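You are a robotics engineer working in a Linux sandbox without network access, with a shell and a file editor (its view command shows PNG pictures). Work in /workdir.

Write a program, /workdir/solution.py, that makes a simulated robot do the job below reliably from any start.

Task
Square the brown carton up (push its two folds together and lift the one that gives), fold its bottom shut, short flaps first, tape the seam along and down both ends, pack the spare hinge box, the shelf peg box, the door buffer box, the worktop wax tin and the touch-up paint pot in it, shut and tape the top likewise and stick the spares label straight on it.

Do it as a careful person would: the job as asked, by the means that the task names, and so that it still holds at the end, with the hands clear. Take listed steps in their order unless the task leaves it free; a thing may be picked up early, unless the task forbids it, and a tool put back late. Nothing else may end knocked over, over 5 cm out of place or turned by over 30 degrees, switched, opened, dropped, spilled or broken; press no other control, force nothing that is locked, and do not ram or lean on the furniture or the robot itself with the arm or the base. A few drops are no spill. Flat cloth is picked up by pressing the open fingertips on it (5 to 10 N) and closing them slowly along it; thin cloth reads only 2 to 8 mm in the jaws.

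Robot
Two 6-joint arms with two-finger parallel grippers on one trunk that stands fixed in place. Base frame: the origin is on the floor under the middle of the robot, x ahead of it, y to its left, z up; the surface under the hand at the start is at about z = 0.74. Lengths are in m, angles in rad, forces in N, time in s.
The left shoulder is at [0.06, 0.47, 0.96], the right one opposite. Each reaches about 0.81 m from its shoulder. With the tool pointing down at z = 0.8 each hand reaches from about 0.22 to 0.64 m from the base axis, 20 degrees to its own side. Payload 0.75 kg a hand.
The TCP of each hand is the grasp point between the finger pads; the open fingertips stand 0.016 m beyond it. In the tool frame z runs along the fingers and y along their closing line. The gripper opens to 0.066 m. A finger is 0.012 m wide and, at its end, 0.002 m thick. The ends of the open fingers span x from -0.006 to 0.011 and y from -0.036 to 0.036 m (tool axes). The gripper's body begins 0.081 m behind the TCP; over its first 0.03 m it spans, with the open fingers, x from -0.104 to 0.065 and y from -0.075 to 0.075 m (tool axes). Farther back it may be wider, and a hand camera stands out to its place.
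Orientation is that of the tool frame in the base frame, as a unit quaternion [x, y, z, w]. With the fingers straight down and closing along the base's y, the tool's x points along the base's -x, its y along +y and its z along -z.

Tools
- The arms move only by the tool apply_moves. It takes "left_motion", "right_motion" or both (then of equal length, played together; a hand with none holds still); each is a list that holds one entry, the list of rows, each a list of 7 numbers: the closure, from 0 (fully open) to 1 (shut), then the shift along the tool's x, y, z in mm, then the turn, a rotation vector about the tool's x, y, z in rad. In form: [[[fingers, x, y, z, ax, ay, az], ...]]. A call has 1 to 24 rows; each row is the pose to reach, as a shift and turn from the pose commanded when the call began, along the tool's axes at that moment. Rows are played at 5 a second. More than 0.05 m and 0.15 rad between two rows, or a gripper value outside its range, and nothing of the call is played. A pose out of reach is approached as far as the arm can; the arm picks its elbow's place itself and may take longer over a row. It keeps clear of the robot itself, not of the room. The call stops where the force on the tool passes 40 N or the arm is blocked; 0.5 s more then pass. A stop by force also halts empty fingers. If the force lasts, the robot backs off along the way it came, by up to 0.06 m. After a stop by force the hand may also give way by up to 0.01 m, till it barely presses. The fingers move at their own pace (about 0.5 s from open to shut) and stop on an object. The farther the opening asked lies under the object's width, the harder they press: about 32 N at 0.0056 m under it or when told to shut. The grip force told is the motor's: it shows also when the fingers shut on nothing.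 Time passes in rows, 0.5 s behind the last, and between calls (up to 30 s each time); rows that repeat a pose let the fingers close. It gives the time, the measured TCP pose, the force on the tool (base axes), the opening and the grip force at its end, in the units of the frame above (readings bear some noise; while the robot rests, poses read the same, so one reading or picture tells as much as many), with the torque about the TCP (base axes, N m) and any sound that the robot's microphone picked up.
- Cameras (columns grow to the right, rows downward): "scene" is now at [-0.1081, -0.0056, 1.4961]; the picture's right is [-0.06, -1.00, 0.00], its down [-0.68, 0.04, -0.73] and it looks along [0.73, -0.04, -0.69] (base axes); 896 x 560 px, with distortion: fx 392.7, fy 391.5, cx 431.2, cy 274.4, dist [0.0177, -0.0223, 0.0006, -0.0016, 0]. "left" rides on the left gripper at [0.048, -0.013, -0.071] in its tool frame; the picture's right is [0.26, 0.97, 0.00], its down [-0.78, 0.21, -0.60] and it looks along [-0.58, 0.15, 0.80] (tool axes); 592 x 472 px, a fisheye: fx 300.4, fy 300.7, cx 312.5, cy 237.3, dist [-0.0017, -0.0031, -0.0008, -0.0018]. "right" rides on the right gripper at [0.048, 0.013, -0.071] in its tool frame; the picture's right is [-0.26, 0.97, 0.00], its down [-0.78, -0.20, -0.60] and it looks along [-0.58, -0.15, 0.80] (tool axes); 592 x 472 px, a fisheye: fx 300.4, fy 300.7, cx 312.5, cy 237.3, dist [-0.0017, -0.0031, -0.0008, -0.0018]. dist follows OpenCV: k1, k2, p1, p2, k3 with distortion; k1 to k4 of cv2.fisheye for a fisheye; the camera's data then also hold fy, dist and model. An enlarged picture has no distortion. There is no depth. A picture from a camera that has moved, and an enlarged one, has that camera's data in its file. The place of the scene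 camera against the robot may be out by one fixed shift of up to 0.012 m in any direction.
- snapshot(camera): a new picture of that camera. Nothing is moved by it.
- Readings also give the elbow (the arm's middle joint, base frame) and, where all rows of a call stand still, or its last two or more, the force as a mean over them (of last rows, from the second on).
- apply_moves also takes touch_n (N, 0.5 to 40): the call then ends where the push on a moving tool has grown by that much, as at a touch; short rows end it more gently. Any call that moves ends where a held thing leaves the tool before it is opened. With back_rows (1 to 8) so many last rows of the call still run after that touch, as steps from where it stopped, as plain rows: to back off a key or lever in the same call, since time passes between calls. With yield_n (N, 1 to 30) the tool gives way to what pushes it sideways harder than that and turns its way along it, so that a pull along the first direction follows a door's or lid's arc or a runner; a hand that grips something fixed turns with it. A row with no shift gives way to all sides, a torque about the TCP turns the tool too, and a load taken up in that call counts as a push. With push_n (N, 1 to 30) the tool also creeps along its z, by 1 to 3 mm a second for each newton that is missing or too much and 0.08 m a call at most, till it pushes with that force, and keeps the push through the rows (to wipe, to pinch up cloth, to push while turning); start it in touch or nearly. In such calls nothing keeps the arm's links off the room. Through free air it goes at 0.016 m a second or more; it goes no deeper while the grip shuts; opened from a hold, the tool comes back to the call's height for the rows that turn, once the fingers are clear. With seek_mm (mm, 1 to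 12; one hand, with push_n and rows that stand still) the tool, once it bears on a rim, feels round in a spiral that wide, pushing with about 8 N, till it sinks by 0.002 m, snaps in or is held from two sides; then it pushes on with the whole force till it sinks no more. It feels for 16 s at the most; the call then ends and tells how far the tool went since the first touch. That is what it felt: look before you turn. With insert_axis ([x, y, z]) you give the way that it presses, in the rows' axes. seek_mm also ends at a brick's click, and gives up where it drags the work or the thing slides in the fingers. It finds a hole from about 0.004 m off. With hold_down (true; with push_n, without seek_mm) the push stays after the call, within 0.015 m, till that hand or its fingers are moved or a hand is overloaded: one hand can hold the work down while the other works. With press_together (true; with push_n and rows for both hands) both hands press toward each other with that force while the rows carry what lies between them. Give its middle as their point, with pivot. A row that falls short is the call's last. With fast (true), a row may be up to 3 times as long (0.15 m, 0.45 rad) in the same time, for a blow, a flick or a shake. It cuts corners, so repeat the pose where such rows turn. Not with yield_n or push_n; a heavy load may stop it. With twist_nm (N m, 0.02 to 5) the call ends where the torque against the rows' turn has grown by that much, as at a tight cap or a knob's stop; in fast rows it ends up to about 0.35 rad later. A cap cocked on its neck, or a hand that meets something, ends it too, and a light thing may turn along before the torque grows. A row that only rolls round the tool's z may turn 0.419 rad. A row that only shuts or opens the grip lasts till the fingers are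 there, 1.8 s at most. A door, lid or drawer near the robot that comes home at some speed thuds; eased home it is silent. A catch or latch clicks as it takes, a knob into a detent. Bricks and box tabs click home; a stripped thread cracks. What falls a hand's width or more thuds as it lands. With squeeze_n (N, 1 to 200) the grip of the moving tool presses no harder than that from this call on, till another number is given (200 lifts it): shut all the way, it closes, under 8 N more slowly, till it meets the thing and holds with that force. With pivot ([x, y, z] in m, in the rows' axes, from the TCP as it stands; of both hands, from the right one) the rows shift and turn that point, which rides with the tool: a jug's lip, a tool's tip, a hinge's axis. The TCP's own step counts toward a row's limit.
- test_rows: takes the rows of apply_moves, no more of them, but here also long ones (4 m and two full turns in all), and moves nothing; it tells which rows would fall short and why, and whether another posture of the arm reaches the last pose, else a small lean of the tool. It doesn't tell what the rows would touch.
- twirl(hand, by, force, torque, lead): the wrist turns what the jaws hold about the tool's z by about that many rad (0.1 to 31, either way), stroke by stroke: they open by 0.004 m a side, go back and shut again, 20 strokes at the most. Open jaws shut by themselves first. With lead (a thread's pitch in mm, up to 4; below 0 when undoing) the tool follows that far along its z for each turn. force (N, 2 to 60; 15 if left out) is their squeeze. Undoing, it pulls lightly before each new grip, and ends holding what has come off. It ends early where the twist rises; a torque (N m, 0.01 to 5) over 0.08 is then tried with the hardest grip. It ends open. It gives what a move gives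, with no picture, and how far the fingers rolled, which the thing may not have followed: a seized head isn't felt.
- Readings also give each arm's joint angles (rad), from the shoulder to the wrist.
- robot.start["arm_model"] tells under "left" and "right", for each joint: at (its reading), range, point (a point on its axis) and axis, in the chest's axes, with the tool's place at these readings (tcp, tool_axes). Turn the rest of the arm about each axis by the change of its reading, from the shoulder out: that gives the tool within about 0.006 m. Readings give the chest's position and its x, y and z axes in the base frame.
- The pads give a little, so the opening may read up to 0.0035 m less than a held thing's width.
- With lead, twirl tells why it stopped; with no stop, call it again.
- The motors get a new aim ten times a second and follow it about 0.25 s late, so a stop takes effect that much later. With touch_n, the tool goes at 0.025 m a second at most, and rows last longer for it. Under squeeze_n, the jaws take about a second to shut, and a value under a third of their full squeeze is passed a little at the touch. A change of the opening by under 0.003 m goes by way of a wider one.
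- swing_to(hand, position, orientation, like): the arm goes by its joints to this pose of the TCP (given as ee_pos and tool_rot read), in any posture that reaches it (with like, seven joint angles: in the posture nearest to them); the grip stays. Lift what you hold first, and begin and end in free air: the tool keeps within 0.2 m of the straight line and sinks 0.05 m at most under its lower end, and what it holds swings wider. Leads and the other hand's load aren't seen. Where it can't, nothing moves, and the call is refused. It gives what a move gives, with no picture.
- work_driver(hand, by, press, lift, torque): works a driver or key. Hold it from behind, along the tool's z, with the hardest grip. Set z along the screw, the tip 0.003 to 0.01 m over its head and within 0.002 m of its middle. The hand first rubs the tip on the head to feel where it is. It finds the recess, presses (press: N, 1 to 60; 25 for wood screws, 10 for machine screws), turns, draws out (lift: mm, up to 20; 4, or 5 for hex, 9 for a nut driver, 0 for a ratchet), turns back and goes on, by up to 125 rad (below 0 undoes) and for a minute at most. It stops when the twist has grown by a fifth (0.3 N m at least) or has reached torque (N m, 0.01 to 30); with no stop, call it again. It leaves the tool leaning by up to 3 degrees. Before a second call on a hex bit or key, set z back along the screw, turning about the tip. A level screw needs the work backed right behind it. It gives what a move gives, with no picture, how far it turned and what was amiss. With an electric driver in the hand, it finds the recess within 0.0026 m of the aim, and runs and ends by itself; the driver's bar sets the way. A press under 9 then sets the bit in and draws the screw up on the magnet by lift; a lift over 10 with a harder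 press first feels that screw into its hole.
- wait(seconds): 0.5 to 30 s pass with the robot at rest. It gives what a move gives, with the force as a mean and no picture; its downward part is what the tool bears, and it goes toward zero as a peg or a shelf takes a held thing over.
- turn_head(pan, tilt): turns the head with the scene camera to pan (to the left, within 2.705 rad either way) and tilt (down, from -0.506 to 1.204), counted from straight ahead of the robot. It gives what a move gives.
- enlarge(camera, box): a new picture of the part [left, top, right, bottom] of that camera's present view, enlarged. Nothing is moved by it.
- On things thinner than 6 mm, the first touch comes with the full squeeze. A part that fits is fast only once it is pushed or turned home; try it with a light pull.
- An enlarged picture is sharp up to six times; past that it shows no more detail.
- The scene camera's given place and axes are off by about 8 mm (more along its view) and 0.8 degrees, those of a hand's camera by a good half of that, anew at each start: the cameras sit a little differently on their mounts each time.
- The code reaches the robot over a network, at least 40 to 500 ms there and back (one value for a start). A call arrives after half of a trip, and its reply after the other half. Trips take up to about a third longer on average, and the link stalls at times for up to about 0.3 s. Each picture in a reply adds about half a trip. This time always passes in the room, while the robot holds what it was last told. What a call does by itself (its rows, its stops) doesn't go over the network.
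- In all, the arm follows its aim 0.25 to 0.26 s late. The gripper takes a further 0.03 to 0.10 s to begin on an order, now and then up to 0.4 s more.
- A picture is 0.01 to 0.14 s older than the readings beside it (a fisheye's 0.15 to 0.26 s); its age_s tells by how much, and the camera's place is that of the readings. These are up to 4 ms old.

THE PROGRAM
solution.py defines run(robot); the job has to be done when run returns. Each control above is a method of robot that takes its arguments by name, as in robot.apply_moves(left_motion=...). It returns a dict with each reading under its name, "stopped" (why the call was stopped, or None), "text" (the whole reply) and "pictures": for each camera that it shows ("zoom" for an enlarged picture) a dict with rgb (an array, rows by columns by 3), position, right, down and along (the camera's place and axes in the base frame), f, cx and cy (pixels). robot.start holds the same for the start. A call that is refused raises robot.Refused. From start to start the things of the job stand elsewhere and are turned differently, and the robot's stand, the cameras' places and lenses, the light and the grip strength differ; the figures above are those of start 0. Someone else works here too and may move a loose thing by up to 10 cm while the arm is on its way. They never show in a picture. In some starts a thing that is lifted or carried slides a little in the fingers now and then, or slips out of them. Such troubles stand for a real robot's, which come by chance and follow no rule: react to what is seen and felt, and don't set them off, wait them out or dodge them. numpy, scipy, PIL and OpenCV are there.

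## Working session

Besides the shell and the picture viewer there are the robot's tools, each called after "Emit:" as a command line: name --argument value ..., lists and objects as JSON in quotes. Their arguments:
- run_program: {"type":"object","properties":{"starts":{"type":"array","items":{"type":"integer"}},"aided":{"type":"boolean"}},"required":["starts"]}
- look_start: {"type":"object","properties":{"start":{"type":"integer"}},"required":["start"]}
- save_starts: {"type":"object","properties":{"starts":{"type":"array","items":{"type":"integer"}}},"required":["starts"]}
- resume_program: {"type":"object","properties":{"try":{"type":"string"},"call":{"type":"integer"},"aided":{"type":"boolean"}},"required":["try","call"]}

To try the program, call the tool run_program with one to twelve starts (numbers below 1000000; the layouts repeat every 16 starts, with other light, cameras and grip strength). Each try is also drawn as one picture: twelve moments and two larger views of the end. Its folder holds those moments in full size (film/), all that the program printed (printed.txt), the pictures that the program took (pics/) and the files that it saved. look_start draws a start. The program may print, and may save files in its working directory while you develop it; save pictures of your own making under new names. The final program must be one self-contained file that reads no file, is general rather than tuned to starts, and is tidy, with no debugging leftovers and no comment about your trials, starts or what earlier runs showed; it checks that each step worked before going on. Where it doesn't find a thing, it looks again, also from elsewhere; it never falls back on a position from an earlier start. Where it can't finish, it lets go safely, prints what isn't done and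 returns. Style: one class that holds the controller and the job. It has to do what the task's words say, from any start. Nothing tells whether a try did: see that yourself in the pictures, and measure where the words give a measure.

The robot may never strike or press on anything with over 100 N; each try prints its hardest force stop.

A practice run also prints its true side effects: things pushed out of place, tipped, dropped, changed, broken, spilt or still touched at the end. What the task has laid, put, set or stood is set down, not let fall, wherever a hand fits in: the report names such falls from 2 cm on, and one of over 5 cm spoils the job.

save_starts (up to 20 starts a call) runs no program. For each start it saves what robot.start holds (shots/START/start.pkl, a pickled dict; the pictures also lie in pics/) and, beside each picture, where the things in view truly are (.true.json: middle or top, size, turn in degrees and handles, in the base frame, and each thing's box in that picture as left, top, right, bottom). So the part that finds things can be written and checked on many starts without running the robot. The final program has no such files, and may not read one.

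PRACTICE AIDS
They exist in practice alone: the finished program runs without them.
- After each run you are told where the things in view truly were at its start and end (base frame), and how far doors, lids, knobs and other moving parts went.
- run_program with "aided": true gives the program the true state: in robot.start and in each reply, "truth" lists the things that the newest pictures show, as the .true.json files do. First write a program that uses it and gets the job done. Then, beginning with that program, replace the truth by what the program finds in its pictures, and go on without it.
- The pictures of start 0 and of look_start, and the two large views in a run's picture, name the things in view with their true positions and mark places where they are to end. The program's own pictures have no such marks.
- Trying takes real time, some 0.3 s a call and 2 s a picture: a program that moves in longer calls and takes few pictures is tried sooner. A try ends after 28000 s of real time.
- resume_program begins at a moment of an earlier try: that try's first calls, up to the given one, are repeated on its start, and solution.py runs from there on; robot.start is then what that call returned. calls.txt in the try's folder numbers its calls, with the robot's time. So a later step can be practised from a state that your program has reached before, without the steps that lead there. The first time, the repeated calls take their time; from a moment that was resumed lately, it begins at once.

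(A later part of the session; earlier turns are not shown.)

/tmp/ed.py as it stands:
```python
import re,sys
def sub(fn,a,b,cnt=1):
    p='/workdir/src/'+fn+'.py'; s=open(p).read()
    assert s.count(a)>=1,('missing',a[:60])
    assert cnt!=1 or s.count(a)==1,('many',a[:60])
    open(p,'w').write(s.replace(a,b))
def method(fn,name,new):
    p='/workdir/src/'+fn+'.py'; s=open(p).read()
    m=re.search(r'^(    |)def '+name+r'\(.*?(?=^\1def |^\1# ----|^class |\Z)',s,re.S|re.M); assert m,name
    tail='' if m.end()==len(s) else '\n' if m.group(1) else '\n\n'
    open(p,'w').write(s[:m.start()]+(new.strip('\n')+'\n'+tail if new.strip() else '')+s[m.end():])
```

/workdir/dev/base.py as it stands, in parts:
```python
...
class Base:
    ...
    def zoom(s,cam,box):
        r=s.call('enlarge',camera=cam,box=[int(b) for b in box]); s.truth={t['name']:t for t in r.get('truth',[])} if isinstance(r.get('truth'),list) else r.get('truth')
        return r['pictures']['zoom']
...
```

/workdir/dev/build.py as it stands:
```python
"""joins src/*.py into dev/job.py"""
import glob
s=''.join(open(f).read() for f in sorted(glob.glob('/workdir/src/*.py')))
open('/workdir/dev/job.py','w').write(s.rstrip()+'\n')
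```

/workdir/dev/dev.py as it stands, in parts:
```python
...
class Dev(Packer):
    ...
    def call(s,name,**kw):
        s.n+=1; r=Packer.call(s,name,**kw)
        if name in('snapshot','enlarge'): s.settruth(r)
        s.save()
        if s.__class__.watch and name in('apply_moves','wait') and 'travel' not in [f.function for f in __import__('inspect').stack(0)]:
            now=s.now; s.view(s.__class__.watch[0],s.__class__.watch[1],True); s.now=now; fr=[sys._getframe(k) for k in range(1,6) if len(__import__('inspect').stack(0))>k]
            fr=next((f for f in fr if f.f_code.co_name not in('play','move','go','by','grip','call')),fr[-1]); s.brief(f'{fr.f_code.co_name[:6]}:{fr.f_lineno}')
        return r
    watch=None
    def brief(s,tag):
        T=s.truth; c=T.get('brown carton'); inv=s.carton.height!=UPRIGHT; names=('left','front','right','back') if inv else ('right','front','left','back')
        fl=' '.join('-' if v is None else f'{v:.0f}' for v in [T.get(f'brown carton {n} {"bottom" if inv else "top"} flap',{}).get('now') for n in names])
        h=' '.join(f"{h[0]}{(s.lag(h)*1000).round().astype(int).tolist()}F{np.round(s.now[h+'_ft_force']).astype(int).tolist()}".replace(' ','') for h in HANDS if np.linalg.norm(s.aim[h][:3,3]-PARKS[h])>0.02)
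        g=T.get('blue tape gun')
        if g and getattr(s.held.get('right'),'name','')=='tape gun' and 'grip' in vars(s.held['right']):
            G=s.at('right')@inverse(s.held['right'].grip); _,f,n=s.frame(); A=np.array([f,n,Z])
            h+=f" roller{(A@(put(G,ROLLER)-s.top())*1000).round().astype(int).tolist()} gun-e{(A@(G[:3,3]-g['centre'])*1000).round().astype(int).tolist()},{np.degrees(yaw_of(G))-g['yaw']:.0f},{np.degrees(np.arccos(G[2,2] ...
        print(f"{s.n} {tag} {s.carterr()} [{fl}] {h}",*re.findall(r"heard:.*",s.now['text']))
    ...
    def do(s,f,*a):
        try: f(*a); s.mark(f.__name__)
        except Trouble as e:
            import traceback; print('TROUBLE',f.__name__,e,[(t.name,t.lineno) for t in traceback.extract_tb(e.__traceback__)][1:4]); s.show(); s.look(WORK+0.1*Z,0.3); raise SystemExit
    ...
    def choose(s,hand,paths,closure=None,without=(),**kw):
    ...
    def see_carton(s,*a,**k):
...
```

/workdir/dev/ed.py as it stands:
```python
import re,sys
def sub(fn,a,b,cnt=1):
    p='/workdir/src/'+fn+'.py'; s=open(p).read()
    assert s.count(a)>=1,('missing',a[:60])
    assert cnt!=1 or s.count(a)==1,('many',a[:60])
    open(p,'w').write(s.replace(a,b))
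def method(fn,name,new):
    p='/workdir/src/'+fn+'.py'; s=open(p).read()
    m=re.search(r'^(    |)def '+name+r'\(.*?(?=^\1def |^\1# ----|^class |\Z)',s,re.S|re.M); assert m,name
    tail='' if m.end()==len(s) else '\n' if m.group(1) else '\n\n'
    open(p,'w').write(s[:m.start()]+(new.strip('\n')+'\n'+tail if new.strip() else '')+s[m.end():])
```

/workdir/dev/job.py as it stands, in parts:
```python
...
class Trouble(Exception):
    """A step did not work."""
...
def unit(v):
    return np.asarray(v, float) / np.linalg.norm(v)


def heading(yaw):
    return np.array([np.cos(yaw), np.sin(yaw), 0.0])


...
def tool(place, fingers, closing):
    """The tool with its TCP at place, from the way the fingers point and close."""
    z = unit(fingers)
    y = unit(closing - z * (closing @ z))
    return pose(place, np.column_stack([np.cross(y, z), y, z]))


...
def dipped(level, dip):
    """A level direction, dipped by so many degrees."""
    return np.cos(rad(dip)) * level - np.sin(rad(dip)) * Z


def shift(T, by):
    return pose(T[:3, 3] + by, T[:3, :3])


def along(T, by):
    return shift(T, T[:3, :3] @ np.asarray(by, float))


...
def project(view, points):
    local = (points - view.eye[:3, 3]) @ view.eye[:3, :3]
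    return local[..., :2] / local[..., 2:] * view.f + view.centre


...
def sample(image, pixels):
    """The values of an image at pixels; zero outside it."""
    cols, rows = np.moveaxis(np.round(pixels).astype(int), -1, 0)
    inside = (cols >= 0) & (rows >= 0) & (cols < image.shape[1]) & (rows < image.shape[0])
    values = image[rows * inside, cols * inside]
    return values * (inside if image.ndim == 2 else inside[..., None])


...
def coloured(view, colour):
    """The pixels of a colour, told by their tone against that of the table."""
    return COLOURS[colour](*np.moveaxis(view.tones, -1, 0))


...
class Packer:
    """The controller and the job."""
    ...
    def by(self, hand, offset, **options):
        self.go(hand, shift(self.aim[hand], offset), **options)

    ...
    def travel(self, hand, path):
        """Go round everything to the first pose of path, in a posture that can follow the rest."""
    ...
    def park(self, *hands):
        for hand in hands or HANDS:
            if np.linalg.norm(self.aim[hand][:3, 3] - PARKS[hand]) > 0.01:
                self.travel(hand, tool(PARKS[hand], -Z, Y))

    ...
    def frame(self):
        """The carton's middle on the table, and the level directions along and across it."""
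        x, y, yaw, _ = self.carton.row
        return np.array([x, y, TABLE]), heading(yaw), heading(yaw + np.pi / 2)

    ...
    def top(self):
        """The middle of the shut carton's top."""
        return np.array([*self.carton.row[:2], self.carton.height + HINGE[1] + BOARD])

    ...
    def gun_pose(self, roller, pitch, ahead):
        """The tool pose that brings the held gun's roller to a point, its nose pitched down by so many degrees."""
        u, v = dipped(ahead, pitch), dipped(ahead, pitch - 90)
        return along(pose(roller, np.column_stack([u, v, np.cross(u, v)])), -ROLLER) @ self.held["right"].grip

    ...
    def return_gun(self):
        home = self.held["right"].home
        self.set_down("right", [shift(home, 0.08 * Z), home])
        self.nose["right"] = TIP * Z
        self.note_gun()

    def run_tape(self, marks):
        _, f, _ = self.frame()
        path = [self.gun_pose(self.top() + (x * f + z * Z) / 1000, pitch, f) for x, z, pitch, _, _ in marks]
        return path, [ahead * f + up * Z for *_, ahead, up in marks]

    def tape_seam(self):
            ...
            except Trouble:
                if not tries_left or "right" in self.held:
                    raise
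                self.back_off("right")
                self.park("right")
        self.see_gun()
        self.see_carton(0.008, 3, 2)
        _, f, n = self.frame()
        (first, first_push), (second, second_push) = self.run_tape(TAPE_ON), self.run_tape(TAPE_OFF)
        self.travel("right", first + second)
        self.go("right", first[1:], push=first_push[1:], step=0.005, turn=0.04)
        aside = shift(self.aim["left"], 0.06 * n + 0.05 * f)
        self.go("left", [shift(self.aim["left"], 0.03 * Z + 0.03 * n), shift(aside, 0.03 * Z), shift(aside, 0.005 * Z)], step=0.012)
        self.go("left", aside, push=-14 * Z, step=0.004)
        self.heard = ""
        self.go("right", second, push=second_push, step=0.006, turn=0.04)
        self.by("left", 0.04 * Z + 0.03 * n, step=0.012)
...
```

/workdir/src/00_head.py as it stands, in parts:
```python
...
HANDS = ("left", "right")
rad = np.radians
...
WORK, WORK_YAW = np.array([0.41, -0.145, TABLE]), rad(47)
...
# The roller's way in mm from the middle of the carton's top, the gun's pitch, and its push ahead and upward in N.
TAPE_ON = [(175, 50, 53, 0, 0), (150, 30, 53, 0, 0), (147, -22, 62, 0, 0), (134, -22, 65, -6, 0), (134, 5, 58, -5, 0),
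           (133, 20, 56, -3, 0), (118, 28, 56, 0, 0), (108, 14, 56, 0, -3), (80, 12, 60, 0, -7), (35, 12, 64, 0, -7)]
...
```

View /workdir/tmp/m.png

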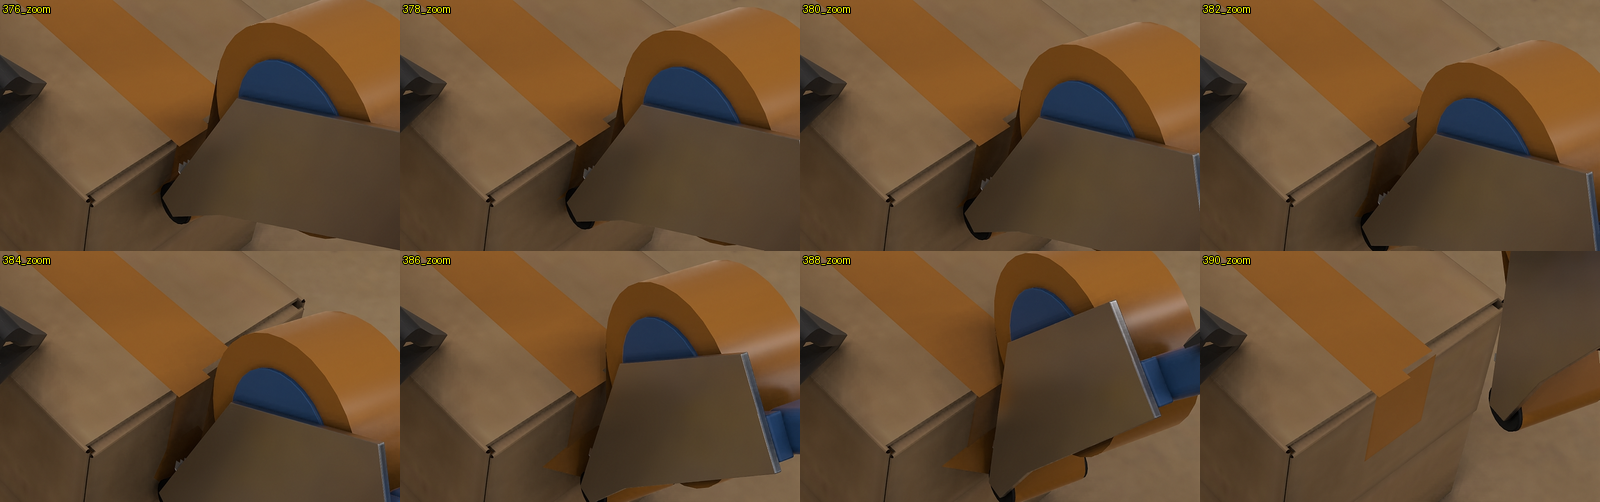

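```bash
cd /workdir; python3 - <<'E'
import sys,re; sys.path.insert(0,'dev')
from ed import *
p='/workdir/src/00_head.py'; s=open(p).read()
a=s.index('TAPE_ON ='); b=s.index('LABEL =')
s=s[:a]+'''TAPE_ON = [(175, 50, 53, 0, 0), (152, 30, 53, 0, 0), (150, -26, 62, 0, 0), (135, -26, 65, -5, 0), (135, 0, 58, -4, 0),
           (134, 18, 56, -2, 0), (118, 26, 56, 0, 0), (108, 13, 56, 0, -3), (80, 11, 60, 0, -6), (35, 11, 64, 0, -6)]
TAPE_OFF = [(-40, 11, 54, 0, -6), (-110, 11, 45, 0, -6), (-122, 11, 33, 0, -4), (-139, 2, 30, 0, 0), (-139, -22, 30, 1, 0),
            (-136, -28, 31, 4, 0), (-136, -80, 32, 4, 0), (-143, -75, 47, 3, 0), (-150, -70, 56, 2, 0),
            (-180, -60, 56, 0, 0), (-185, 60, 54, 0, 0)]
'''+s[b:]
open(p,'w').write(s)
p='/workdir/dev/dev.py'; s=open(p).read()
s=s.replace('''    watch=None
''','''    watch=None; split=False
    def go(s,hand,path,push=0.0,**kw):
        if not s.split or isinstance(path,np.ndarray): return Packer.go(s,hand,path,push,**kw)
        for T,F in zip(path,np.broadcast_to(push,(len(path),3))): Packer.go(s,hand,T,F,**kw)
    def peek(s,P,way,hands=HANDS):
        """hand camera picture of a point from the side that way points to"""
        for h in hands:
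            cam=np.array([0.048,-0.013 if h=='left' else 0.013,-0.071]); out=[]
            for d,az,el,dip,tw,roll in product((0.2,0.26),(0,30,-30,50,-50),(35,50),(80,60,40),(0,50,-50,100,-100),(1,-1)):
                w=heading(np.arctan2(way[1],way[0])+rad(az)); eye=P+d*dipped(w,-el); g=heading(np.arctan2(-w[1],-w[0])+rad(tw))
                T=along(tool(eye,dipped(g,dip),roll*np.cross(Z,g)),-cam)
                if (T[:3,:3]@[-0.58,0,0.8])@unit(P-eye)>0.85: out.append([T])
            try: T=s.choose(h,out,0,near=0.03)
            except NoRoom: continue
            s.closure[h]=0.0; w=Dev.watch; Dev.watch=None; s.travel(h,T); pic=s.call('snapshot',camera=h)['pictures'][h]; d=P-pic['position']
            v=np.array([d@pic['right'],d@pic['down'],d@pic['along']]); r=np.hypot(*v[:2]); uv=v[:2]/r*np.arctan2(r,v[2])*pic['f']+[pic['cx'],pic['cy']]
            s.call('enlarge',camera=h,box=[int(x) for x in (max(uv[0]-130,0),max(uv[1]-100,0),min(uv[0]+130,592),min(uv[1]+100,472))]); s.park(h); Dev.watch=w; return
        print('no peek')
    def ends(s):
        _,f,n=s.frame()
        for k in (1,-1): s.peek(s.top()+k*0.124*f-0.03*Z,k*f,HANDS[::k])
''')
s=s.replace("f.f_code.co_name not in('play','move','go','by','grip','call')","f.f_code.co_name not in('play','move','go','by','grip','call','go')").replace("range(1,6) if len","range(1,8) if len")
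open(p,'w').write(s)
E
cat > solution.py <<'E'
import sys; sys.path.insert(0,'/workdir/dev')
from dev import *
def run(robot):
    s=Dev(robot,('104_start13',411))
    Dev.watch=(WORK+0.17*Z,0.22); Dev.split=True
    Dev.SKIP+=('see_gun','take_gun','return_gun'); s.take_gun=s.see_gun=lambda:None
    rg=s.return_gun
    def r(): Dev.watch=None; rg()
    s.return_gun=r
    s.do(s.tape_seam); s.ends()
E
```

```text
(no output)
```

Emit:
resume_program --try "104_start13" --call 411 --aided true

```text
start 13: the program ran to its end; ended at 896 s after 4 calls; force stops 0; side effects: spares carton back bottom is still touched; spares carton front bottom is still touched; spares gun is still touched; picture: runs/105_start13/film.png
truly, at the start (base frame, m): brown carton middle [0.487, -0.142, 0.742], turned -112.0 degrees; spare hinge box middle [0.392, 0.192, 0.757], turned 100.0 degrees; brown carton inside top [0.445, -0.126, 0.828], turned -112.0 degrees; shelf peg box middle [0.338, 0.027, 0.753], turned -52.0 degrees; door buffer box middle [0.494, 0.179, 0.755], turned -62.0 degrees; worktop wax tin middle [0.37, 0.286, 0.753], turned -118.0 degrees; touch-up paint pot middle [0.48, 0.069, 0.765], turned -167.0 degrees; spares label middle [0.609, 0.121, 0.815], turned -94.0 degrees; brown carton left bottom flap middle [0.416, -0.076, 0.749], turned to 0.0 degrees (shut 90.0, open 0.0); brown carton front bottom flap middle [0.399, -0.107, 0.742], turned to 0.0 degrees (shut 90.0, open 0.0); brown carton back bottom flap middle [0.337, -0.265, 0.752], turned to 0.0 degrees (shut 90.0, open 0.0); brown carton left wall middle [0.499, -0.109, 0.749], turned to 2.0 degrees (shut 90.0, open 0.0); label feeder middle [0.635, 0.119, 0.777], turned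 -94.0 degrees; brown carton back wall middle [0.424, -0.3, 0.752], turned to 178.0 degrees (shut 90.0, open 0.0); brown carton left top flap middle [0.583, -0.143, 0.749], turned to 0.0 degrees (shut 90.0, open 0.0); brown carton front top flap middle [0.574, -0.177, 0.742], turned to 0.0 degrees (shut 90.0, open 0.0)
truly, at the end (base frame, m): brown carton middle [0.339, -0.097, 0.876], turned -132.0 degrees; spare hinge box middle [0.392, 0.192, 0.757], turned 100.0 degrees; brown carton inside top [0.404, -0.156, 0.921], turned -132.0 degrees; shelf peg box middle [0.46, 0.38, 0.753], turned -134.0 degrees; door buffer box middle [0.494, 0.179, 0.755], turned -62.0 degrees; worktop wax tin middle [0.37, 0.286, 0.753], turned -118.0 degrees; touch-up paint pot middle [0.561, 0.278, 0.765], turned -169.0 degrees; spares label middle [0.609, 0.121, 0.815], turned -94.0 degrees; brown carton right bottom flap middle [0.35, -0.216, 0.919], turned to 95.2 degrees (shut 90.0, open 0.0); brown carton front bottom flap middle [0.371, -0.126, 0.929], turned to 87.9 degrees (shut 90.0, open 0.0); brown carton back bottom flap middle [0.433, -0.188, 0.927], turned to 90.5 degrees (shut 90.0, open 0.0); blue tape gun middle [0.492, -0.033, 1.127], turned 53.0 degrees; brown carton right wall middle [0.32, -0.247, 0.876], turned to 88.7 degrees (shut 90.0, open 0.0); brown carton left bottom flap middle [0.455, -0.098, 0.921], turned to 92.4 degrees (shut 90.0, open 0.0); brown carton back wall middle [0.465, -0.217, 0.876], turned to 91.3 degrees (shut 90.0, open 0.0); brown carton left wall middle [0.484, -0.067, 0.876], turned to 88.7 degrees (shut 90.0, open 0.0)
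truly, parts that move: brown carton left bottom flap turns from 90 (shut) to 0 (open) degrees: 0 at the start, 0 to 92.4 on the way, 92.4 at the end; brown carton front bottom flap turns from 90 (shut) to 0 (open) degrees: 0 at the start, 0 to 87.9 on the way, 87.9 at the end; brown carton back bottom flap turns from 90 (shut) to 0 (open) degrees: 0 at the start, 0 to 90.5 on the way, 90.5 at the end; brown carton left wall turns from 90 (shut) to 0 (open) degrees: 2 at the start, 2 to 88.7 on the way, 88.7 at the end; brown carton back wall turns from 90 (shut) to 0 (open) degrees: 178 at the start, 91.3 to 178 on the way, 91.3 at the end; brown carton left top flap turns from 90 (shut) to 0 (open) degrees: 0 at the start, 0 to 0 on the way, 0 at the end; brown carton front top flap turns from 90 (shut) to 0 (open) degrees: 0 at the start, 0 to 0 on the way, 0 at the end; brown carton right bottom flap turns from 90 (shut) to 0 (open) degrees: 95.2 at the start, 95.2 to 95.2 on the way, 95.2 at the end
[412] C 0.403 -0.159 48 89 f0.30 e1,-2,-0 w88.7 t90 |90/92 90/88 90/95 90/90
TROUBLE tape_seam a move fell short: out of reach [('tape_seam', 1707), ('travel', 788), ('pass_through', 808)]
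[414]  | l [ 0.376 -0.18   0.944] e[-1.1  2.4 -1.5] 0.7d F[ 0. -2. 15.] g65.9 | r [ 0.45  -0.077  1.182] e[0. 0. 0.] 0.0d F[-0. -2. -4.] g21.8 // right hand out of reach, approached as far as the arm can: row 1 (row 1: the arm is stretched; short by 0.024 m and 0.105 rad)
```

```bash
cd /workdir; sed -n '403,414p' runs/104*/calls.txt | cut -c1-100; tail -1 runs/104*/calls.txt; tail -6 runs/105*/calls.txt
```

```text
403 877.7 s apply_moves
404 877.9 s enlarge
405 880.3 s apply_moves
406 885.2 s apply_moves
407 885.4 s enlarge
408 889.0 s apply_moves
409 889.2 s enlarge
410 890.1 s enlarge
411 892.6 s apply_moves
412 898.1 s apply_moves
413 898.3 s enlarge
414 903.6 s apply_moves
448 965.5 s enlarge
410 889.5 s enlarge
411 892.1 s apply_moves
412 892.3 s enlarge
413 894.5 s apply_moves
414 895.3 s apply_moves
415 895.5 s enlarge
```

```bash
cd /workdir; python3 - <<'E'
p='/workdir/dev/dev.py'; s=open(p).read()
s=s.replace('''        s.n+=1; r=Packer.call(s,name,**kw)
''','''        s.n+=1
        try: r=Packer.call(s,name,**kw)
        except NoRoom: s.n-=1; raise
''')
open(p,'w').write(s)
E
sed -i "s/s=Dev(robot,('104_start13',411))/s=Dev(robot,('104_start13',411)); s.n=410; s.save()/" solution.py
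```

```text
(no output)
```

Emit:
resume_program --try "104_start13" --call 410 --aided true

```text
start 13: the program ran to its end; ended at 980 s after 66 calls; force stops 0; side effects: none; picture: runs/106_start13/film.png
truly, at the start (base frame, m): brown carton middle [0.487, -0.142, 0.742], turned -112.0 degrees; spare hinge box middle [0.392, 0.192, 0.757], turned 100.0 degrees; brown carton inside top [0.445, -0.126, 0.828], turned -112.0 degrees; shelf peg box middle [0.338, 0.027, 0.753], turned -52.0 degrees; door buffer box middle [0.494, 0.179, 0.755], turned -62.0 degrees; worktop wax tin middle [0.37, 0.286, 0.753], turned -118.0 degrees; touch-up paint pot middle [0.48, 0.069, 0.765], turned -167.0 degrees; spares label middle [0.609, 0.121, 0.815], turned -94.0 degrees; brown carton left bottom flap middle [0.416, -0.076, 0.749], turned to 0.0 degrees (shut 90.0, open 0.0); brown carton front bottom flap middle [0.399, -0.107, 0.742], turned to 0.0 degrees (shut 90.0, open 0.0); brown carton back bottom flap middle [0.337, -0.265, 0.752], turned to 0.0 degrees (shut 90.0, open 0.0); brown carton left wall middle [0.499, -0.109, 0.749], turned to 2.0 degrees (shut 90.0, open 0.0); label feeder middle [0.635, 0.119, 0.777], turned -94.0 degrees; brown carton back wall middle [0.424, -0.3, 0.752], turned to 178.0 degrees (shut 90.0, open 0.0); brown carton left top flap middle [0.583, -0.143, 0.749], turned to 0.0 degrees (shut 90.0, open 0.0); brown carton front top flap middle [0.574, -0.177, 0.742], turned to 0.0 degrees (shut 90.0, open 0.0)
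truly, at the end (base frame, m): brown carton middle [0.338, -0.096, 0.876], turned -132.0 degrees; spare hinge box middle [0.392, 0.192, 0.757], turned 100.0 degrees; brown carton inside top [0.402, -0.154, 0.921], turned -132.0 degrees; shelf peg box middle [0.46, 0.38, 0.753], turned -134.0 degrees; door buffer box middle [0.494, 0.179, 0.755], turned -62.0 degrees; worktop wax tin middle [0.37, 0.286, 0.753], turned -118.0 degrees; touch-up paint pot middle [0.561, 0.278, 0.765], turned -169.0 degrees; spares label middle [0.609, 0.121, 0.815], turned -94.0 degrees
truly, parts that move: brown carton left bottom flap turns from 90 (shut) to 0 (open) degrees: 0 at the start, 0 to 92.4 on the way, 90.4 at the end; brown carton front bottom flap turns from 90 (shut) to 0 (open) degrees: 0 at the start, 0 to 90.4 on the way, 90.3 at the end; brown carton back bottom flap turns from 90 (shut) to 0 (open) degrees: 0 at the start, 0 to 90.5 on the way, 90.2 at the end; brown carton left wall turns from 90 (shut) to 0 (open) degrees: 2 at the start, 2 to 88.7 on the way, 88.7 at the end; brown carton back wall turns from 90 (shut) to 0 (open) degrees: 178 at the start, 91.3 to 178 on the way, 91.3 at the end; brown carton left top flap turns from 90 (shut) to 0 (open) degrees: 0 at the start, 0 to 0 on the way, 0 at the end; brown carton front top flap turns from 90 (shut) to 0 (open) degrees: 0 at the start, 0 to 2.4 on the way, 2.2 at the end; brown carton right bottom flap turns from 90 (shut) to 0 (open) degrees: 95.2 at the start, 95.2 to 95.2 on the way, 95.2 at the end
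,1,0]F[0,1,0] roller[81,1,11] gun-e[0,2,1],-1,0 heard: rip
430 tape_s:1708 e1,-2,-0 w88.7 t90 [92 90 95 90] l[-6,1,-2]F[-3,0,14] r[1,2,-3]F[4,3,0] roller[38,2,8] gun-e[-3,2,-1],-1,-1 heard: rip
432 tape_s:1710 e2,-4,1 w88.7 t90 [92 90 95 90] l[2,-1,0]F[2,-4,0] r[-1,0,-2]F[2,1,3] roller[34,2,9] gun-e[-3,2,-1],0,0 heard: rip
434 tape_s:1710 e2,-3,1 w88.7 t90 [92 90 95 90] l[2,-1,0]F[1,-3,-1] r[-1,0,-2]F[2,2,3] roller[34,2,9] gun-e[-2,3,-1],0,0
436 tape_s:1710 e2,-3,1 w88.7 t90 [92 90 95 90] l[3,-1,5]F[0,0,2] r[-1,0,-3]F[2,2,2] roller[33,2,8] gun-e[-3,3,-1],1,0
438 tape_s:1711 e2,-3,1 w88.7 t90 [92 90 95 90] l[3,4,-1]F[1,-3,14] r[-1,-1,-2]F[2,1,1] roller[33,1,9] gun-e[-3,3,-1],0,0
440 tape_s:1713 e2,-3,1 w88.7 t90 [92 90 95 90] l[3,4,-1]F[1,0,14] r[-1,0,-2]F[2,1,1] roller[-42,2,8] gun-e[-2,2,0],-1,0 heard: rip, rip
442 tape_s:1713 e2,-3,1 w88.7 t90 [92 90 95 90] l[3,4,-1]F[1,-1,15] r[-1,0,-2]F[2,0,0] roller[-114,2,7] gun-e[-2,1,-1],-1,0 heard: rip, rip
444 tape_s:1713 e2,-3,1 w88.7 t90 [92 90 95 90] l[2,4,-1]F[1,0,16] r[-2,1,0]F[0,0,0] roller[-125,2,9] gun-e[0,3,1],-0,1
446 tape_s:1713 e2,-3,1 w88.7 t90 [92 90 95 90] l[2,4,-1]F[1,-2,15] r[1,0,1]F[1,0,-4] roller[-139,0,3] gun-e[0,1,2],0,0 heard: snap, rip
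448 tape_s:1713 e2,-3,1 w88.7 t90 [92 90 95 90] l[2,4,-1]F[-1,-1,15] r[2,0,1]F[0,-1,-3] roller[-138,0,-21] gun-e[0,2,3],0,1
450 tape_s:1713 e2,-3,1 w88.7 t90 [92 90 95 90] l[2,4,0]F[0,0,16] r[2,0,1]F[0,-2,-2] roller[-133,0,-24] gun-e[0,2,2],0,1
452 tape_s:1713 e2,-3,1 w88.7 t90 [92 90 95 90] l[2,4,0]F[1,-1,14] r[1,1,2]F[0,0,-4] roller[-132,2,-75] gun-e[0,2,4],-1,1
454 tape_s:1713 e2,-3,1 w88.7 t90 [92 90 95 90] l[2,4,-1]F[1,-1,15] r[3,1,2]F[-1,0,-5] roller[-137,-2,-70] gun-e[1,2,3],-0,1
456 tape_s:1713 e2,-3,1 w88.7 t90 [92 90 95 90] l[2,4,-1]F[1,-1,15] r[3,0,1]F[-2,0,-6] roller[-145,-3,-68] gun-e[1,3,3],0,1
458 tape_s:1713 e2,-3,1 w88.7 t90 [92 90 95 90] l[2,4,-1]F[0,-1,15] r[-1,0,0]F[2,0,-3] roller[-180,0,-60] gun-e[1,2,2],-0,1
460 tape_s:1713 e2,-3,1 w88.7 t90 [92 90 95 90] l[2,4,-1]F[-1,0,15] r[2,-1,0]F[-2,1,-6] roller[-186,-1,59] gun-e[1,2,2],-0,0
462 tape_s:1714 e2,-3,-0 w88.7 t90 [91 90 95 90] l[1,-1,0]F[1,-3,-1] r[2,-1,0]F[0,0,-6] roller[-186,-1,59] gun-e[1,2,2],-0,0
[475] C 0.402 -0.158 47 89 f0.38 e2,-2,-1 wNone t90 |90/- 68/- 90/- 94/-
TROUBLE tape_seam the tape does not hold the flaps [('tape_seam', 1720)]
[475]  | l [0.3   0.501 1.082] e[0.3 0.6 1.8] 0.6d F[ 1. -1. -0.] g66.0 | r [ 0.261 -0.659  1.1  ] e[ 1.4  1.4 -0.4] 0.4d F[-1.  1. -0.] g65.7
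```

```bash
cd /workdir; head -c 1500 runs/106*/printed.txt | cut -c1-170; python3 - <<'E'
import cv2,glob,numpy as np
d=glob.glob('runs/106*')[0]
fs=sorted(glob.glob(d+'/pics/*zoom.png'),key=lambda f:int(f.split('/')[-1].split('_')[0]))
sel=fs[-15:-3][:10]+fs[-2:]
out=[]
for f in sel:
    a=cv2.imread(f); 
    if f not in fs[-2:]: a=a[230:630,380:880]
    a=cv2.resize(a,(400,320),interpolation=cv2.INTER_AREA); cv2.putText(a,f.split('/')[-1][:3],(4,16),0,0.5,(0,255,255),2); out.append(a)
cv2.imwrite('tmp/m.png',np.vstack([np.hstack(out[i:i+4]) for i in (0,4,8)])); print(len(fs))
E
```

```text
[411] C 0.403 -0.159 48 89 f0.32 e1,-2,-0 w88.7 t90 |90/92 90/88 90/95 90/90
414 tape_s:1708 e1,-2,-0 w88.7 t90 [92 88 95 90] l[-1,2,-1]F[0,-2,15] r[2,1,-3]F[5,1,-2] roller[154,-1,27] gun-e[0,2,1],-0,1
416 tape_s:1708 e1,-2,-0 w88.7 t90 [92 88 95 90] l[-1,3,-2]F[0,-1,15] r[0,0,2]F[-3,-1,-6] roller[151,0,-24] gun-e[0,2,1],-0,0
418 tape_s:1708 e1,-2,-0 w88.7 t90 [92 88 95 90] l[-1,3,-2]F[0,-2,15] r[0,-1,1]F[0,0,-5] roller[133,-1,-26] gun-e[-2,2,0],-1,0
420 tape_s:1708 e1,-2,-0 w88.7 t90 [92 88 95 90] l[-1,3,-2]F[0,-1,15] r[1,-1,-5]F[5,5,-2] roller[130,0,-7] gun-e[-3,2,-1],-0,-1
422 tape_s:1708 e1,-2,-0 w88.7 t90 [92 88 95 90] l[-1,3,-2]F[0,-1,15] r[2,-1,-4]F[5,2,-2] roller[132,-1,13] gun-e[0,2,2],-1,0
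424 tape_s:1708 e1,-2,-0 w88.7 t90 [92 88 95 90] l[-1,3,-2]F[0,-2,16] r[2,1,-3]F[4,2,-2] roller[119,-1,22] gun-e[0,2,1],-1,-0
426 tape_s:1708 e1,-2,-0 w88.7 t90 [92 89 95 90] l[-1,3,-2]F[1,0,14] r[2,2,0]F[4,2,0] roller[110,0,13] gun-e[-1,2,1],-1,0
428 tape_s:1708 e1,-2,-0 w88.7 t90 [92 90 95 90] l[-1,3,-2]F[0,-1,16] r[0,1,0]F[0,1,0] roller[81,1,11] gun-e[0,2,1],-1,0 heard: rip
430 tape_s:1708 e1,-2,-0 w88.7 t90 [92 90 95 90] l[-6,1,-2]F[-3,0,14] r[1,2,-3]F[4,3,0] roller[38,2,8] gun-e[-3,2,-1],-1,-1 heard: rip
432 tape_s:1710 e2,-4,1 w88.7 t90 [92 90 95 90] l[2,-1,0]F[2,-4,0] r[-1,0,-2]F[2,1,3] roller[34,2,9] gun-e[-3,2,-1],0,0 heard: rip
434 tape_s:1710 e2,-3,1 w88.7 t90 [92 90 95 90] l[2,-1,0]F[1,-3,-1] r[-1,0,-2]F[2,2,3] roller[34,2,9] gun-e[-2,3,-1],0,0
436 tape_s:1710 e2,-3,1 
29
```

View /workdir/tmp/m.png

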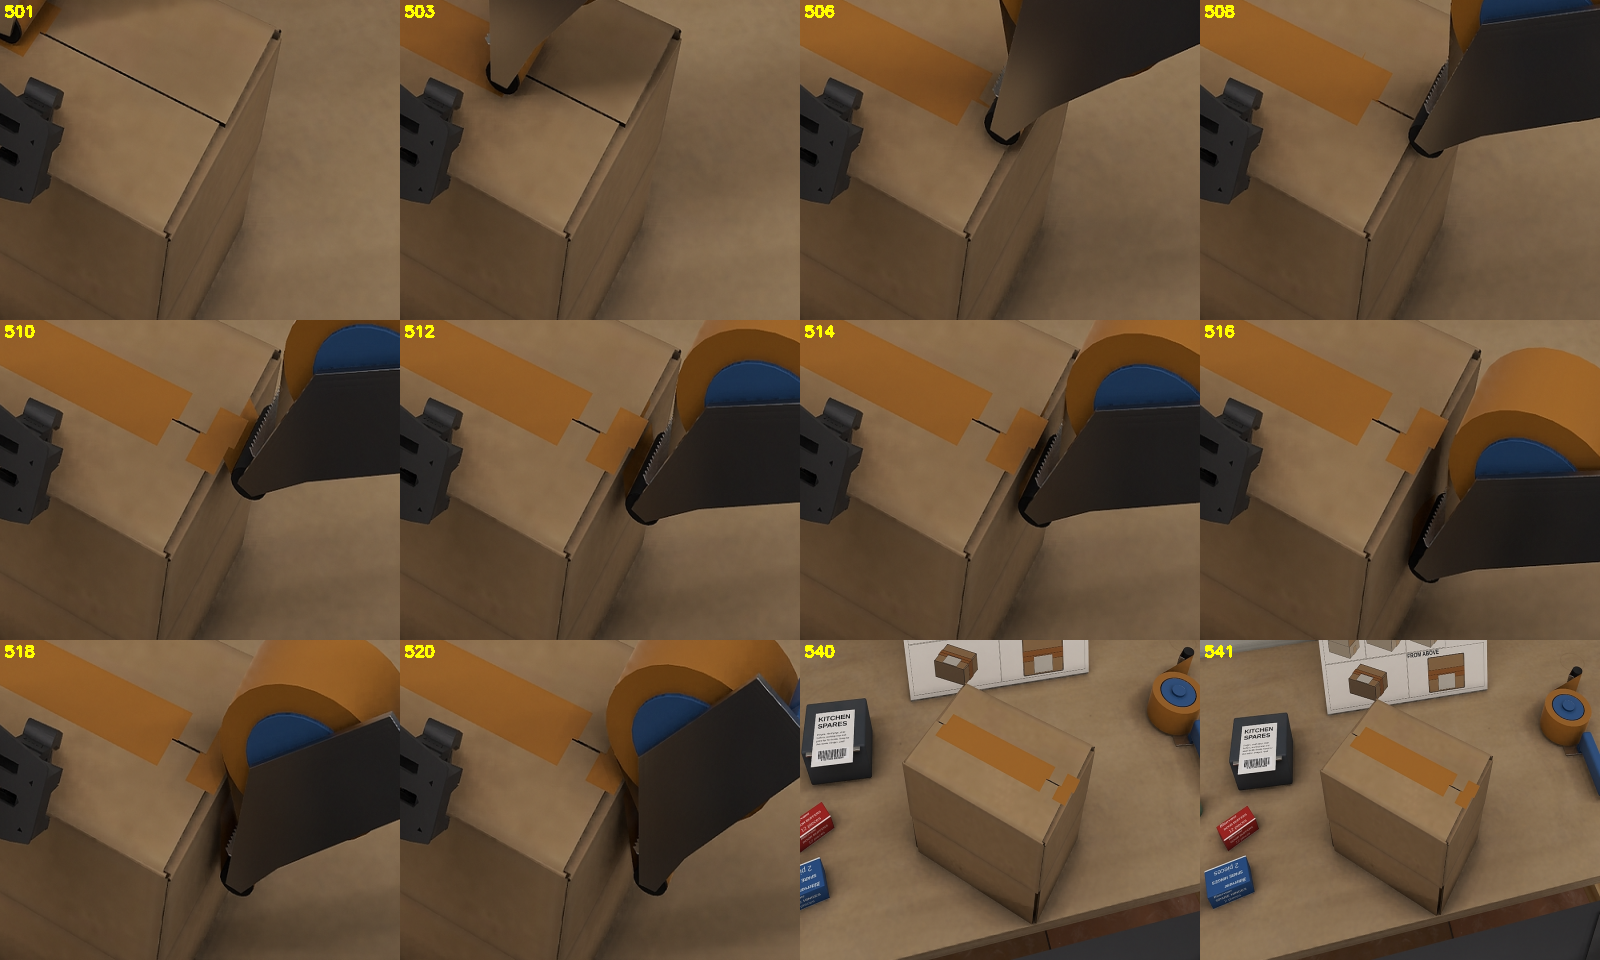

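```bash
cd /workdir; python3 - <<'E'
import cv2,glob,numpy as np
d=glob.glob('runs/106*')[0]
fs=sorted(glob.glob(d+'/pics/*zoom.png'),key=lambda f:int(f.split('/')[-1].split('_')[0]))
out=[]
for f in fs[2:10]:
    a=cv2.imread(f)[40:340,130:505]; a=(255*(a/255.)**0.75).astype(np.uint8)
    a=cv2.resize(a,(400,320),interpolation=cv2.INTER_CUBIC); cv2.putText(a,f.split('/')[-1][:3],(4,16),0,0.5,(0,255,255),2); out.append(a)
for f in fs[15:19]:
    a=cv2.imread(f)[290:450,540:740]; a=(255*(a/255.)**0.75).astype(np.uint8)
    a=cv2.resize(a,(400,320),interpolation=cv2.INTER_CUBIC); cv2.putText(a,f.split('/')[-1][:3],(4,16),0,0.5,(0,255,255),2); out.append(a)
cv2.imwrite('tmp/m.png',np.vstack([np.hstack(out[i:i+4]) for i in (0,4,8)])); print(len(fs))
E
```

```text
29
```

View /workdir/tmp/m.png

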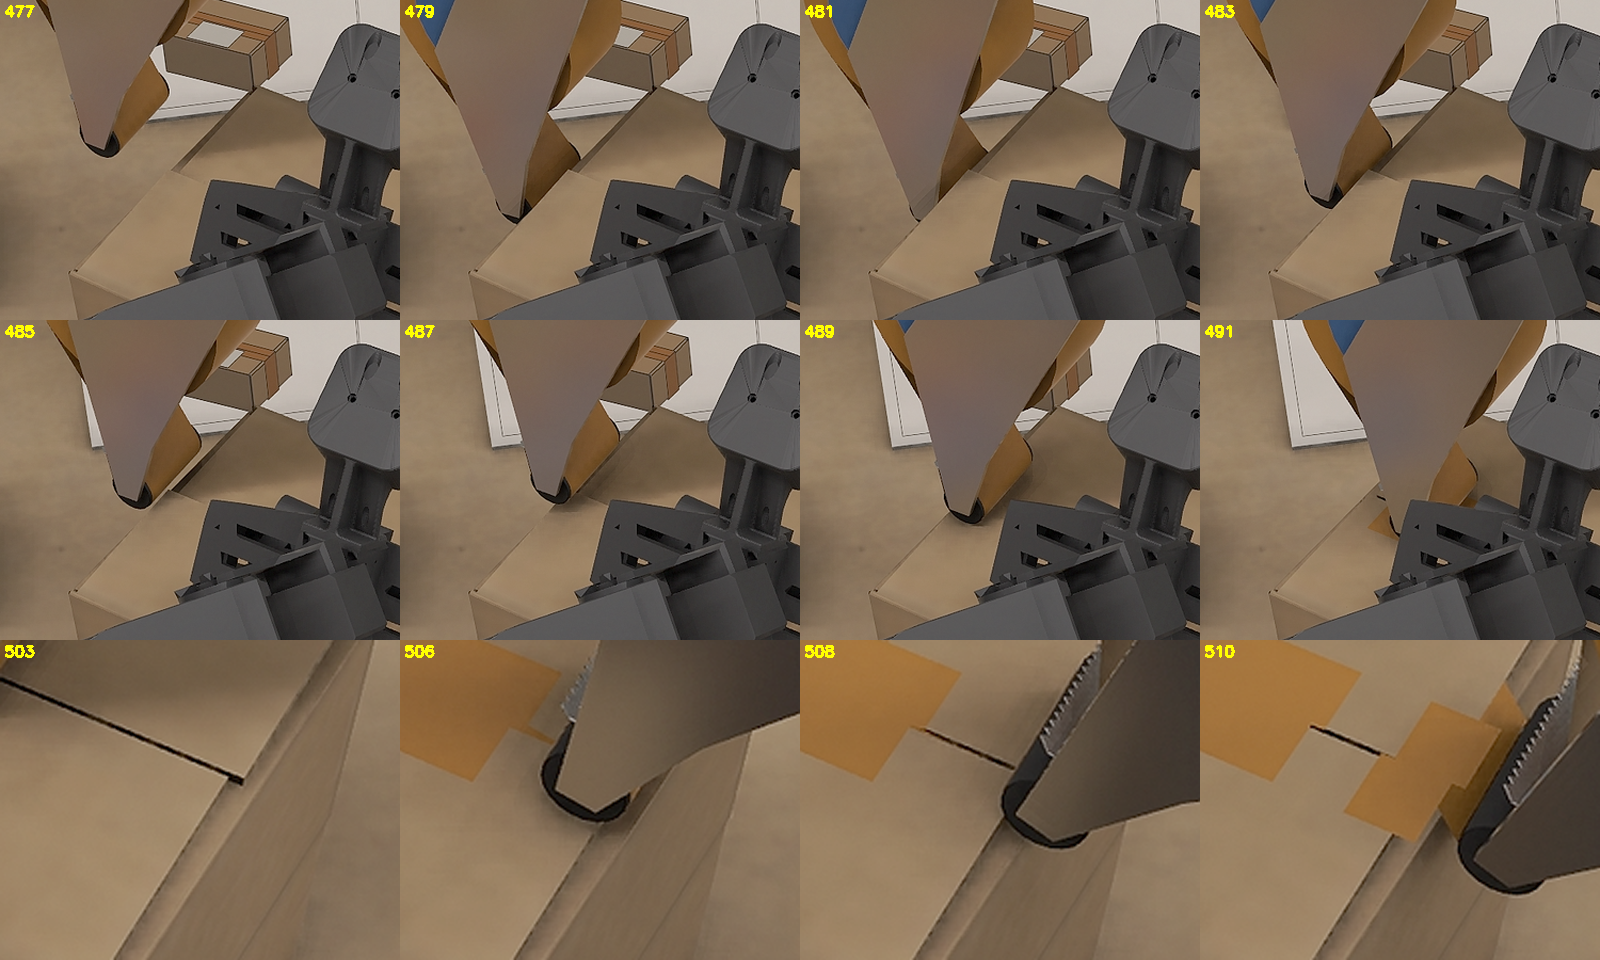

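```bash
cd /workdir; for r in 057 059 062; do echo "-- $r"; grep -v "^   T" runs/$r*/printed.txt | grep -B7 -A2 snap | cut -c1-125 | head -14; done; grep -n "snap" runs/063*/printed.txt | cut -c1-200; echo; grep -v "^   T" runs/059*/printed.txt | head -22 | cut -c1-125
```

```text
-- 057
[300] 5 roller -142 -2 -9 pitch 41 w -5 1 F -14 0 13 g21.9 | O [ 0.476 -0.142] 32 F90.3 B90.2 []
[302] 6 roller -141 -2 -11 pitch 32 w -8 1 F -15 -0 15 g23.0 | O [ 0.494 -0.13 ] 34 F90.3 B90.2 []
[304] 7 roller -143 -3 -8 pitch 41 w -10 6 F -12 -3 13 g23.6 | O [ 0.51  -0.138] 35 F90.3 B90.2 []
[306] 8 roller -144 -4 -4 pitch 50 w -11 11 F -9 -3 13 g23.7 | O [ 0.521 -0.142] 36 F90.3 B90.2 []
   // ['heard: rip']
[308] 9 roller -143 -1 -1 pitch 55 w -2 19 F -5 -4 12 g24.7 | O [ 0.538 -0.151] 35 F90.2 B90.1 []
[310] 10 roller -145 0 -1 pitch 52 w -0 22 F -0 -4 16 g27.7 | O [ 0.528 -0.158] 35 F90.2 B90.1 []
   // ['heard: snap']
[312] 11 roller -265 -58 -33 pitch 73 w -9 3 F 1 -1 -3 g22.6 | O [ 0.53  -0.139] 41 F90.2 B90.1 []
-- 059
[302] 0 roller -137 -4 -18 pitch 30 w -1 -2 F -2 -0 -4 g21.9 | O [ 0.461 -0.152] 30 F90.3 B90.2 []
   // ['heard: rip']
[304] 1 roller -137 -5 -27 pitch 30 w -0 -1 F -0 1 -3 g22.4 | O [ 0.461 -0.152] 30 F90.3 B90.2 []
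[306] 2 roller -138 -3 -49 pitch 31 w -0 -1 F -1 1 -3 g22.4 | O [ 0.461 -0.152] 30 F90.3 B90.2 []
[308] 3 roller -138 -6 -67 pitch 32 w 0 -1 F -1 -1 -3 g22.4 | O [ 0.461 -0.152] 30 F90.3 B90.2 []
[310] 4 roller -139 -1 -66 pitch 43 w 1 0 F -1 1 -6 g22.5 | O [ 0.461 -0.152] 30 F90.3 B90.1 []
   // ['heard: snap']
[312] 5 roller -141 -3 -65 pitch 54 w 2 0 F -2 1 -5 g22.6 | O [ 0.461 -0.152] 30 F90.3 B90.1 []
[314] 6 roller -153 -6 -62 pitch 65 w 0 -1 F -9 1 -1 g23.6 | O [ 0.461 -0.152] 30 F90.3 B90.1 []
-- 062
[312] -0.116 roller -138 24 -12 pitch 24 w -14 3 F -10 0 4 g21.5 | O [ 0.477 -0.146] 33 F90.3 B90.1 []
     lag 1.8 14.4 nose 9.1 25.3 leftF 1.0
[314] -0.116 roller -138 25 -13 pitch 17 w -18 5 F -8 -4 4 g22.9 | O [ 0.486 -0.151] 34 F90.3 B90.1 []
     lag 3.8 18.7 nose 15.0 29.1 leftF 1.3
[316] cut roller -139 26 -8 pitch 31 w -18 9 F -9 -3 5 g22.8 | O [ 0.491 -0.152] 35 F90.3 B90.1 []
     lag 5.7 23.2 nose 21.7 34.1 leftF 0.6
[318] cut roller -140 26 -7 pitch 41 w -17 11 F -8 -3 6 g22.4 | O [ 0.491 -0.152] 35 F90.3 B90.1 []
   // ['heard: snap']
     lag 3.9 -0.7 nose 2.7 -1.4 leftF 1.2
[320] off roller -211 -16 61 pitch 55 w -6 4 F -1 0 -6 g22.3 | O [ 0.491 -0.152] 35 F90.2 B90.0 []
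23:   // ['heard: snap']

[302] 0 roller -137 -4 -18 pitch 30 w -1 -2 F -2 -0 -4 g21.9 | O [ 0.461 -0.152] 30 F90.3 B90.2 []
   // ['heard: rip']
[304] 1 roller -137 -5 -27 pitch 30 w -0 -1 F -0 1 -3 g22.4 | O [ 0.461 -0.152] 30 F90.3 B90.2 []
[306] 2 roller -138 -3 -49 pitch 31 w -0 -1 F -1 1 -3 g22.4 | O [ 0.461 -0.152] 30 F90.3 B90.2 []
[308] 3 roller -138 -6 -67 pitch 32 w 0 -1 F -1 -1 -3 g22.4 | O [ 0.461 -0.152] 30 F90.3 B90.2 []
[310] 4 roller -139 -1 -66 pitch 43 w 1 0 F -1 1 -6 g22.5 | O [ 0.461 -0.152] 30 F90.3 B90.1 []
   // ['heard: snap']
[312] 5 roller -141 -3 -65 pitch 54 w 2 0 F -2 1 -5 g22.6 | O [ 0.461 -0.152] 30 F90.3 B90.1 []
[314] 6 roller -153 -6 -62 pitch 65 w 0 -1 F -9 1 -1 g23.6 | O [ 0.461 -0.152] 30 F90.3 B90.1 []
[316] 7 roller -161 -6 -56 pitch 74 w 0 -0 F -11 1 3 g23.6 | O [ 0.462 -0.151] 30 F90.3 B90.1 []
[318] 8 roller -161 -8 -58 pitch 73 w 1 -1 F -10 0 10 g23.7 | O [ 0.462 -0.151] 30 F90.3 B90.1 []
```

```bash
cd /workdir; python3 - <<'E'
import sys,re; sys.path.insert(0,'dev')
from ed import *
p='/workdir/src/00_head.py'; s=open(p).read()
a=s.index('TAPE_ON ='); b=s.index('LABEL =')
s=s[:a]+'''TAPE_CATCH = [(152, 30, 53, 0, 0), (150, -30, 62, 0, 0), (131, -30, 65, -6, 0), (131, -8, 60, -6, 0)]
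TAPE_ON = [(132, 5, 58, -5, 0), (132, 18, 56, -3, 0), (120, 24, 56, 0, 0), (112, 9, 56, 0, -4), (80, 7, 60, 0, -7), (35, 7, 64, 0, -7)]
TAPE_OFF = [(-40, 7, 54, 0, -7), (-110, 6, 45, 0, -7), (-122, 7, 33, 0, -5), (-139, 2, 29, 0, 0), (-139, -18, 28, 1, 0),
            (-130, -22, 28, 5, 0), (-130, -78, 29, 5, 0), (-137, -73, 45, 4, 0), (-147, -68, 55, 2, 0),
            (-180, -60, 56, 0, 0), (-185, 60, 54, 0, 0)]
'''+s[b:]
open(p,'w').write(s)
method('75_tape','run_tape','''
    def tape_path(self, marks, deeper=0.0):
        _, f, _ = self.frame()
        return [self.gun_pose(self.top() + (x * f + z * Z) / 1000 - deeper * f, pitch, f) for x, z, pitch, _, _ in marks]

    def roll_tape(self, marks, deeper=0.0):
        """Lead the roller along marks, and tell what was heard meanwhile."""
        _, f, _ = self.frame()
        self.heard = ""
        self.go("right", self.tape_path(marks, deeper), [ahead * f + up * Z for *_, ahead, up in marks], step=0.005, turn=0.04)
        return self.heard
''')
s=open('/workdir/src/75_tape.py').read()
a=s.index('        (first, first_push)')
s=s[:a]+'''        self.travel("right", self.tape_path([(175, 50, 53, 0, 0)] + TAPE_CATCH + TAPE_ON + TAPE_OFF))
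        if not any("rip" in self.roll_tape(TAPE_CATCH, deeper) for deeper in (0, 0.005, 0.01)):
            raise Trouble("the tape does not catch on the far wall")
        self.roll_tape(TAPE_ON)
        aside = shift(self.aim["left"], 0.06 * n + 0.05 * f)
        self.go("left", [shift(self.aim["left"], 0.03 * Z + 0.03 * n), shift(aside, 0.03 * Z), shift(aside, 0.005 * Z)], step=0.012)
        self.go("left", aside, push=-18 * Z, step=0.004)
        cut = "snap" in self.roll_tape(TAPE_OFF)
        self.by("left", 0.04 * Z + 0.03 * n, step=0.012)
        self.return_gun()
        self.park()
        view = self.see_carton(0.03, 8, 3)
        seam = self.top() + np.linspace(-0.11, 0.11, 23)[:, None] * self.frame()[1]
        if not cut or sample(coloured(view, "tape"), project(view, seam)).mean() < 0.6:
            raise Trouble("the tape does not lie along the seam")
'''
open('/workdir/src/75_tape.py','w').write(s)
E
grep -n "def see_carton" -A26 src/60_carton.py
cat > solution.py <<'E'
import sys; sys.path.insert(0,'/workdir/dev')
from dev import *
def run(robot):
    s=Dev(robot,('106_start13',410))
    Dev.watch=(WORK+0.17*Z,0.22); Dev.split=False
    Dev.SKIP+=('see_gun','take_gun','return_gun'); s.take_gun=s.see_gun=lambda:None
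    rg=s.return_gun
    def r(): Dev.watch=None; rg()
    s.return_gun=r
    try: s.do(s.tape_seam)
    finally: s.ends()
E
```

```text
27:    def see_carton(self, shifted=0.012, turned_by=4, sheared=0, bent=(0, 0, 0, 0), least=0.2):
28-        """Fit the carton and its upper flaps anew, within so much of where they are thought to be; gives the view."""
29-        points = self.solid().reshape(-1, 3)
30-        middle = (points.min(axis=0) + points.max(axis=0)) / 2
31-        view = self.look(middle, 0.25 + shifted)
32-        spread = [shifted, shifted, rad(turned_by), rad(sheared) + 1e-4]
33-        row, fit = fit_carton(view, self.faces(), self.carton.row, self.carton.height, spread)
34-        if any(bent):
35-            for k in np.flatnonzero(bent):
36-                self.carton.upper[k] = fit_flap(view, self.carton, row, k, bent[k])
37-            row, fit = fit_carton(view, self.faces(), row, self.carton.height, np.minimum(spread, [0.008, 0.008, 0.05, 0.07]))
38-        if fit < least:
39-            raise Trouble("the carton is not as it should be")
40-        self.carton.row = row
41-        self.note_carton()
42-        return view
43-
44-    def find_carton(self):
45-        """Look widely for the carton; while it is open, it may lie or stand."""
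46-        if self.carton is None:
47-            self.carton = SimpleNamespace(row=np.array([0.42, -0.2, rad(-85), rad(2)]), height=None, upper=np.zeros(4), lower=np.zeros(4))
48-            self.see_carton(0.15, 40)
49-        else:
50-            self.see_carton(0.11, 25)
51-        self.see_carton(0.006, 2)
52-
53-    # ---- moving the carton ----
```

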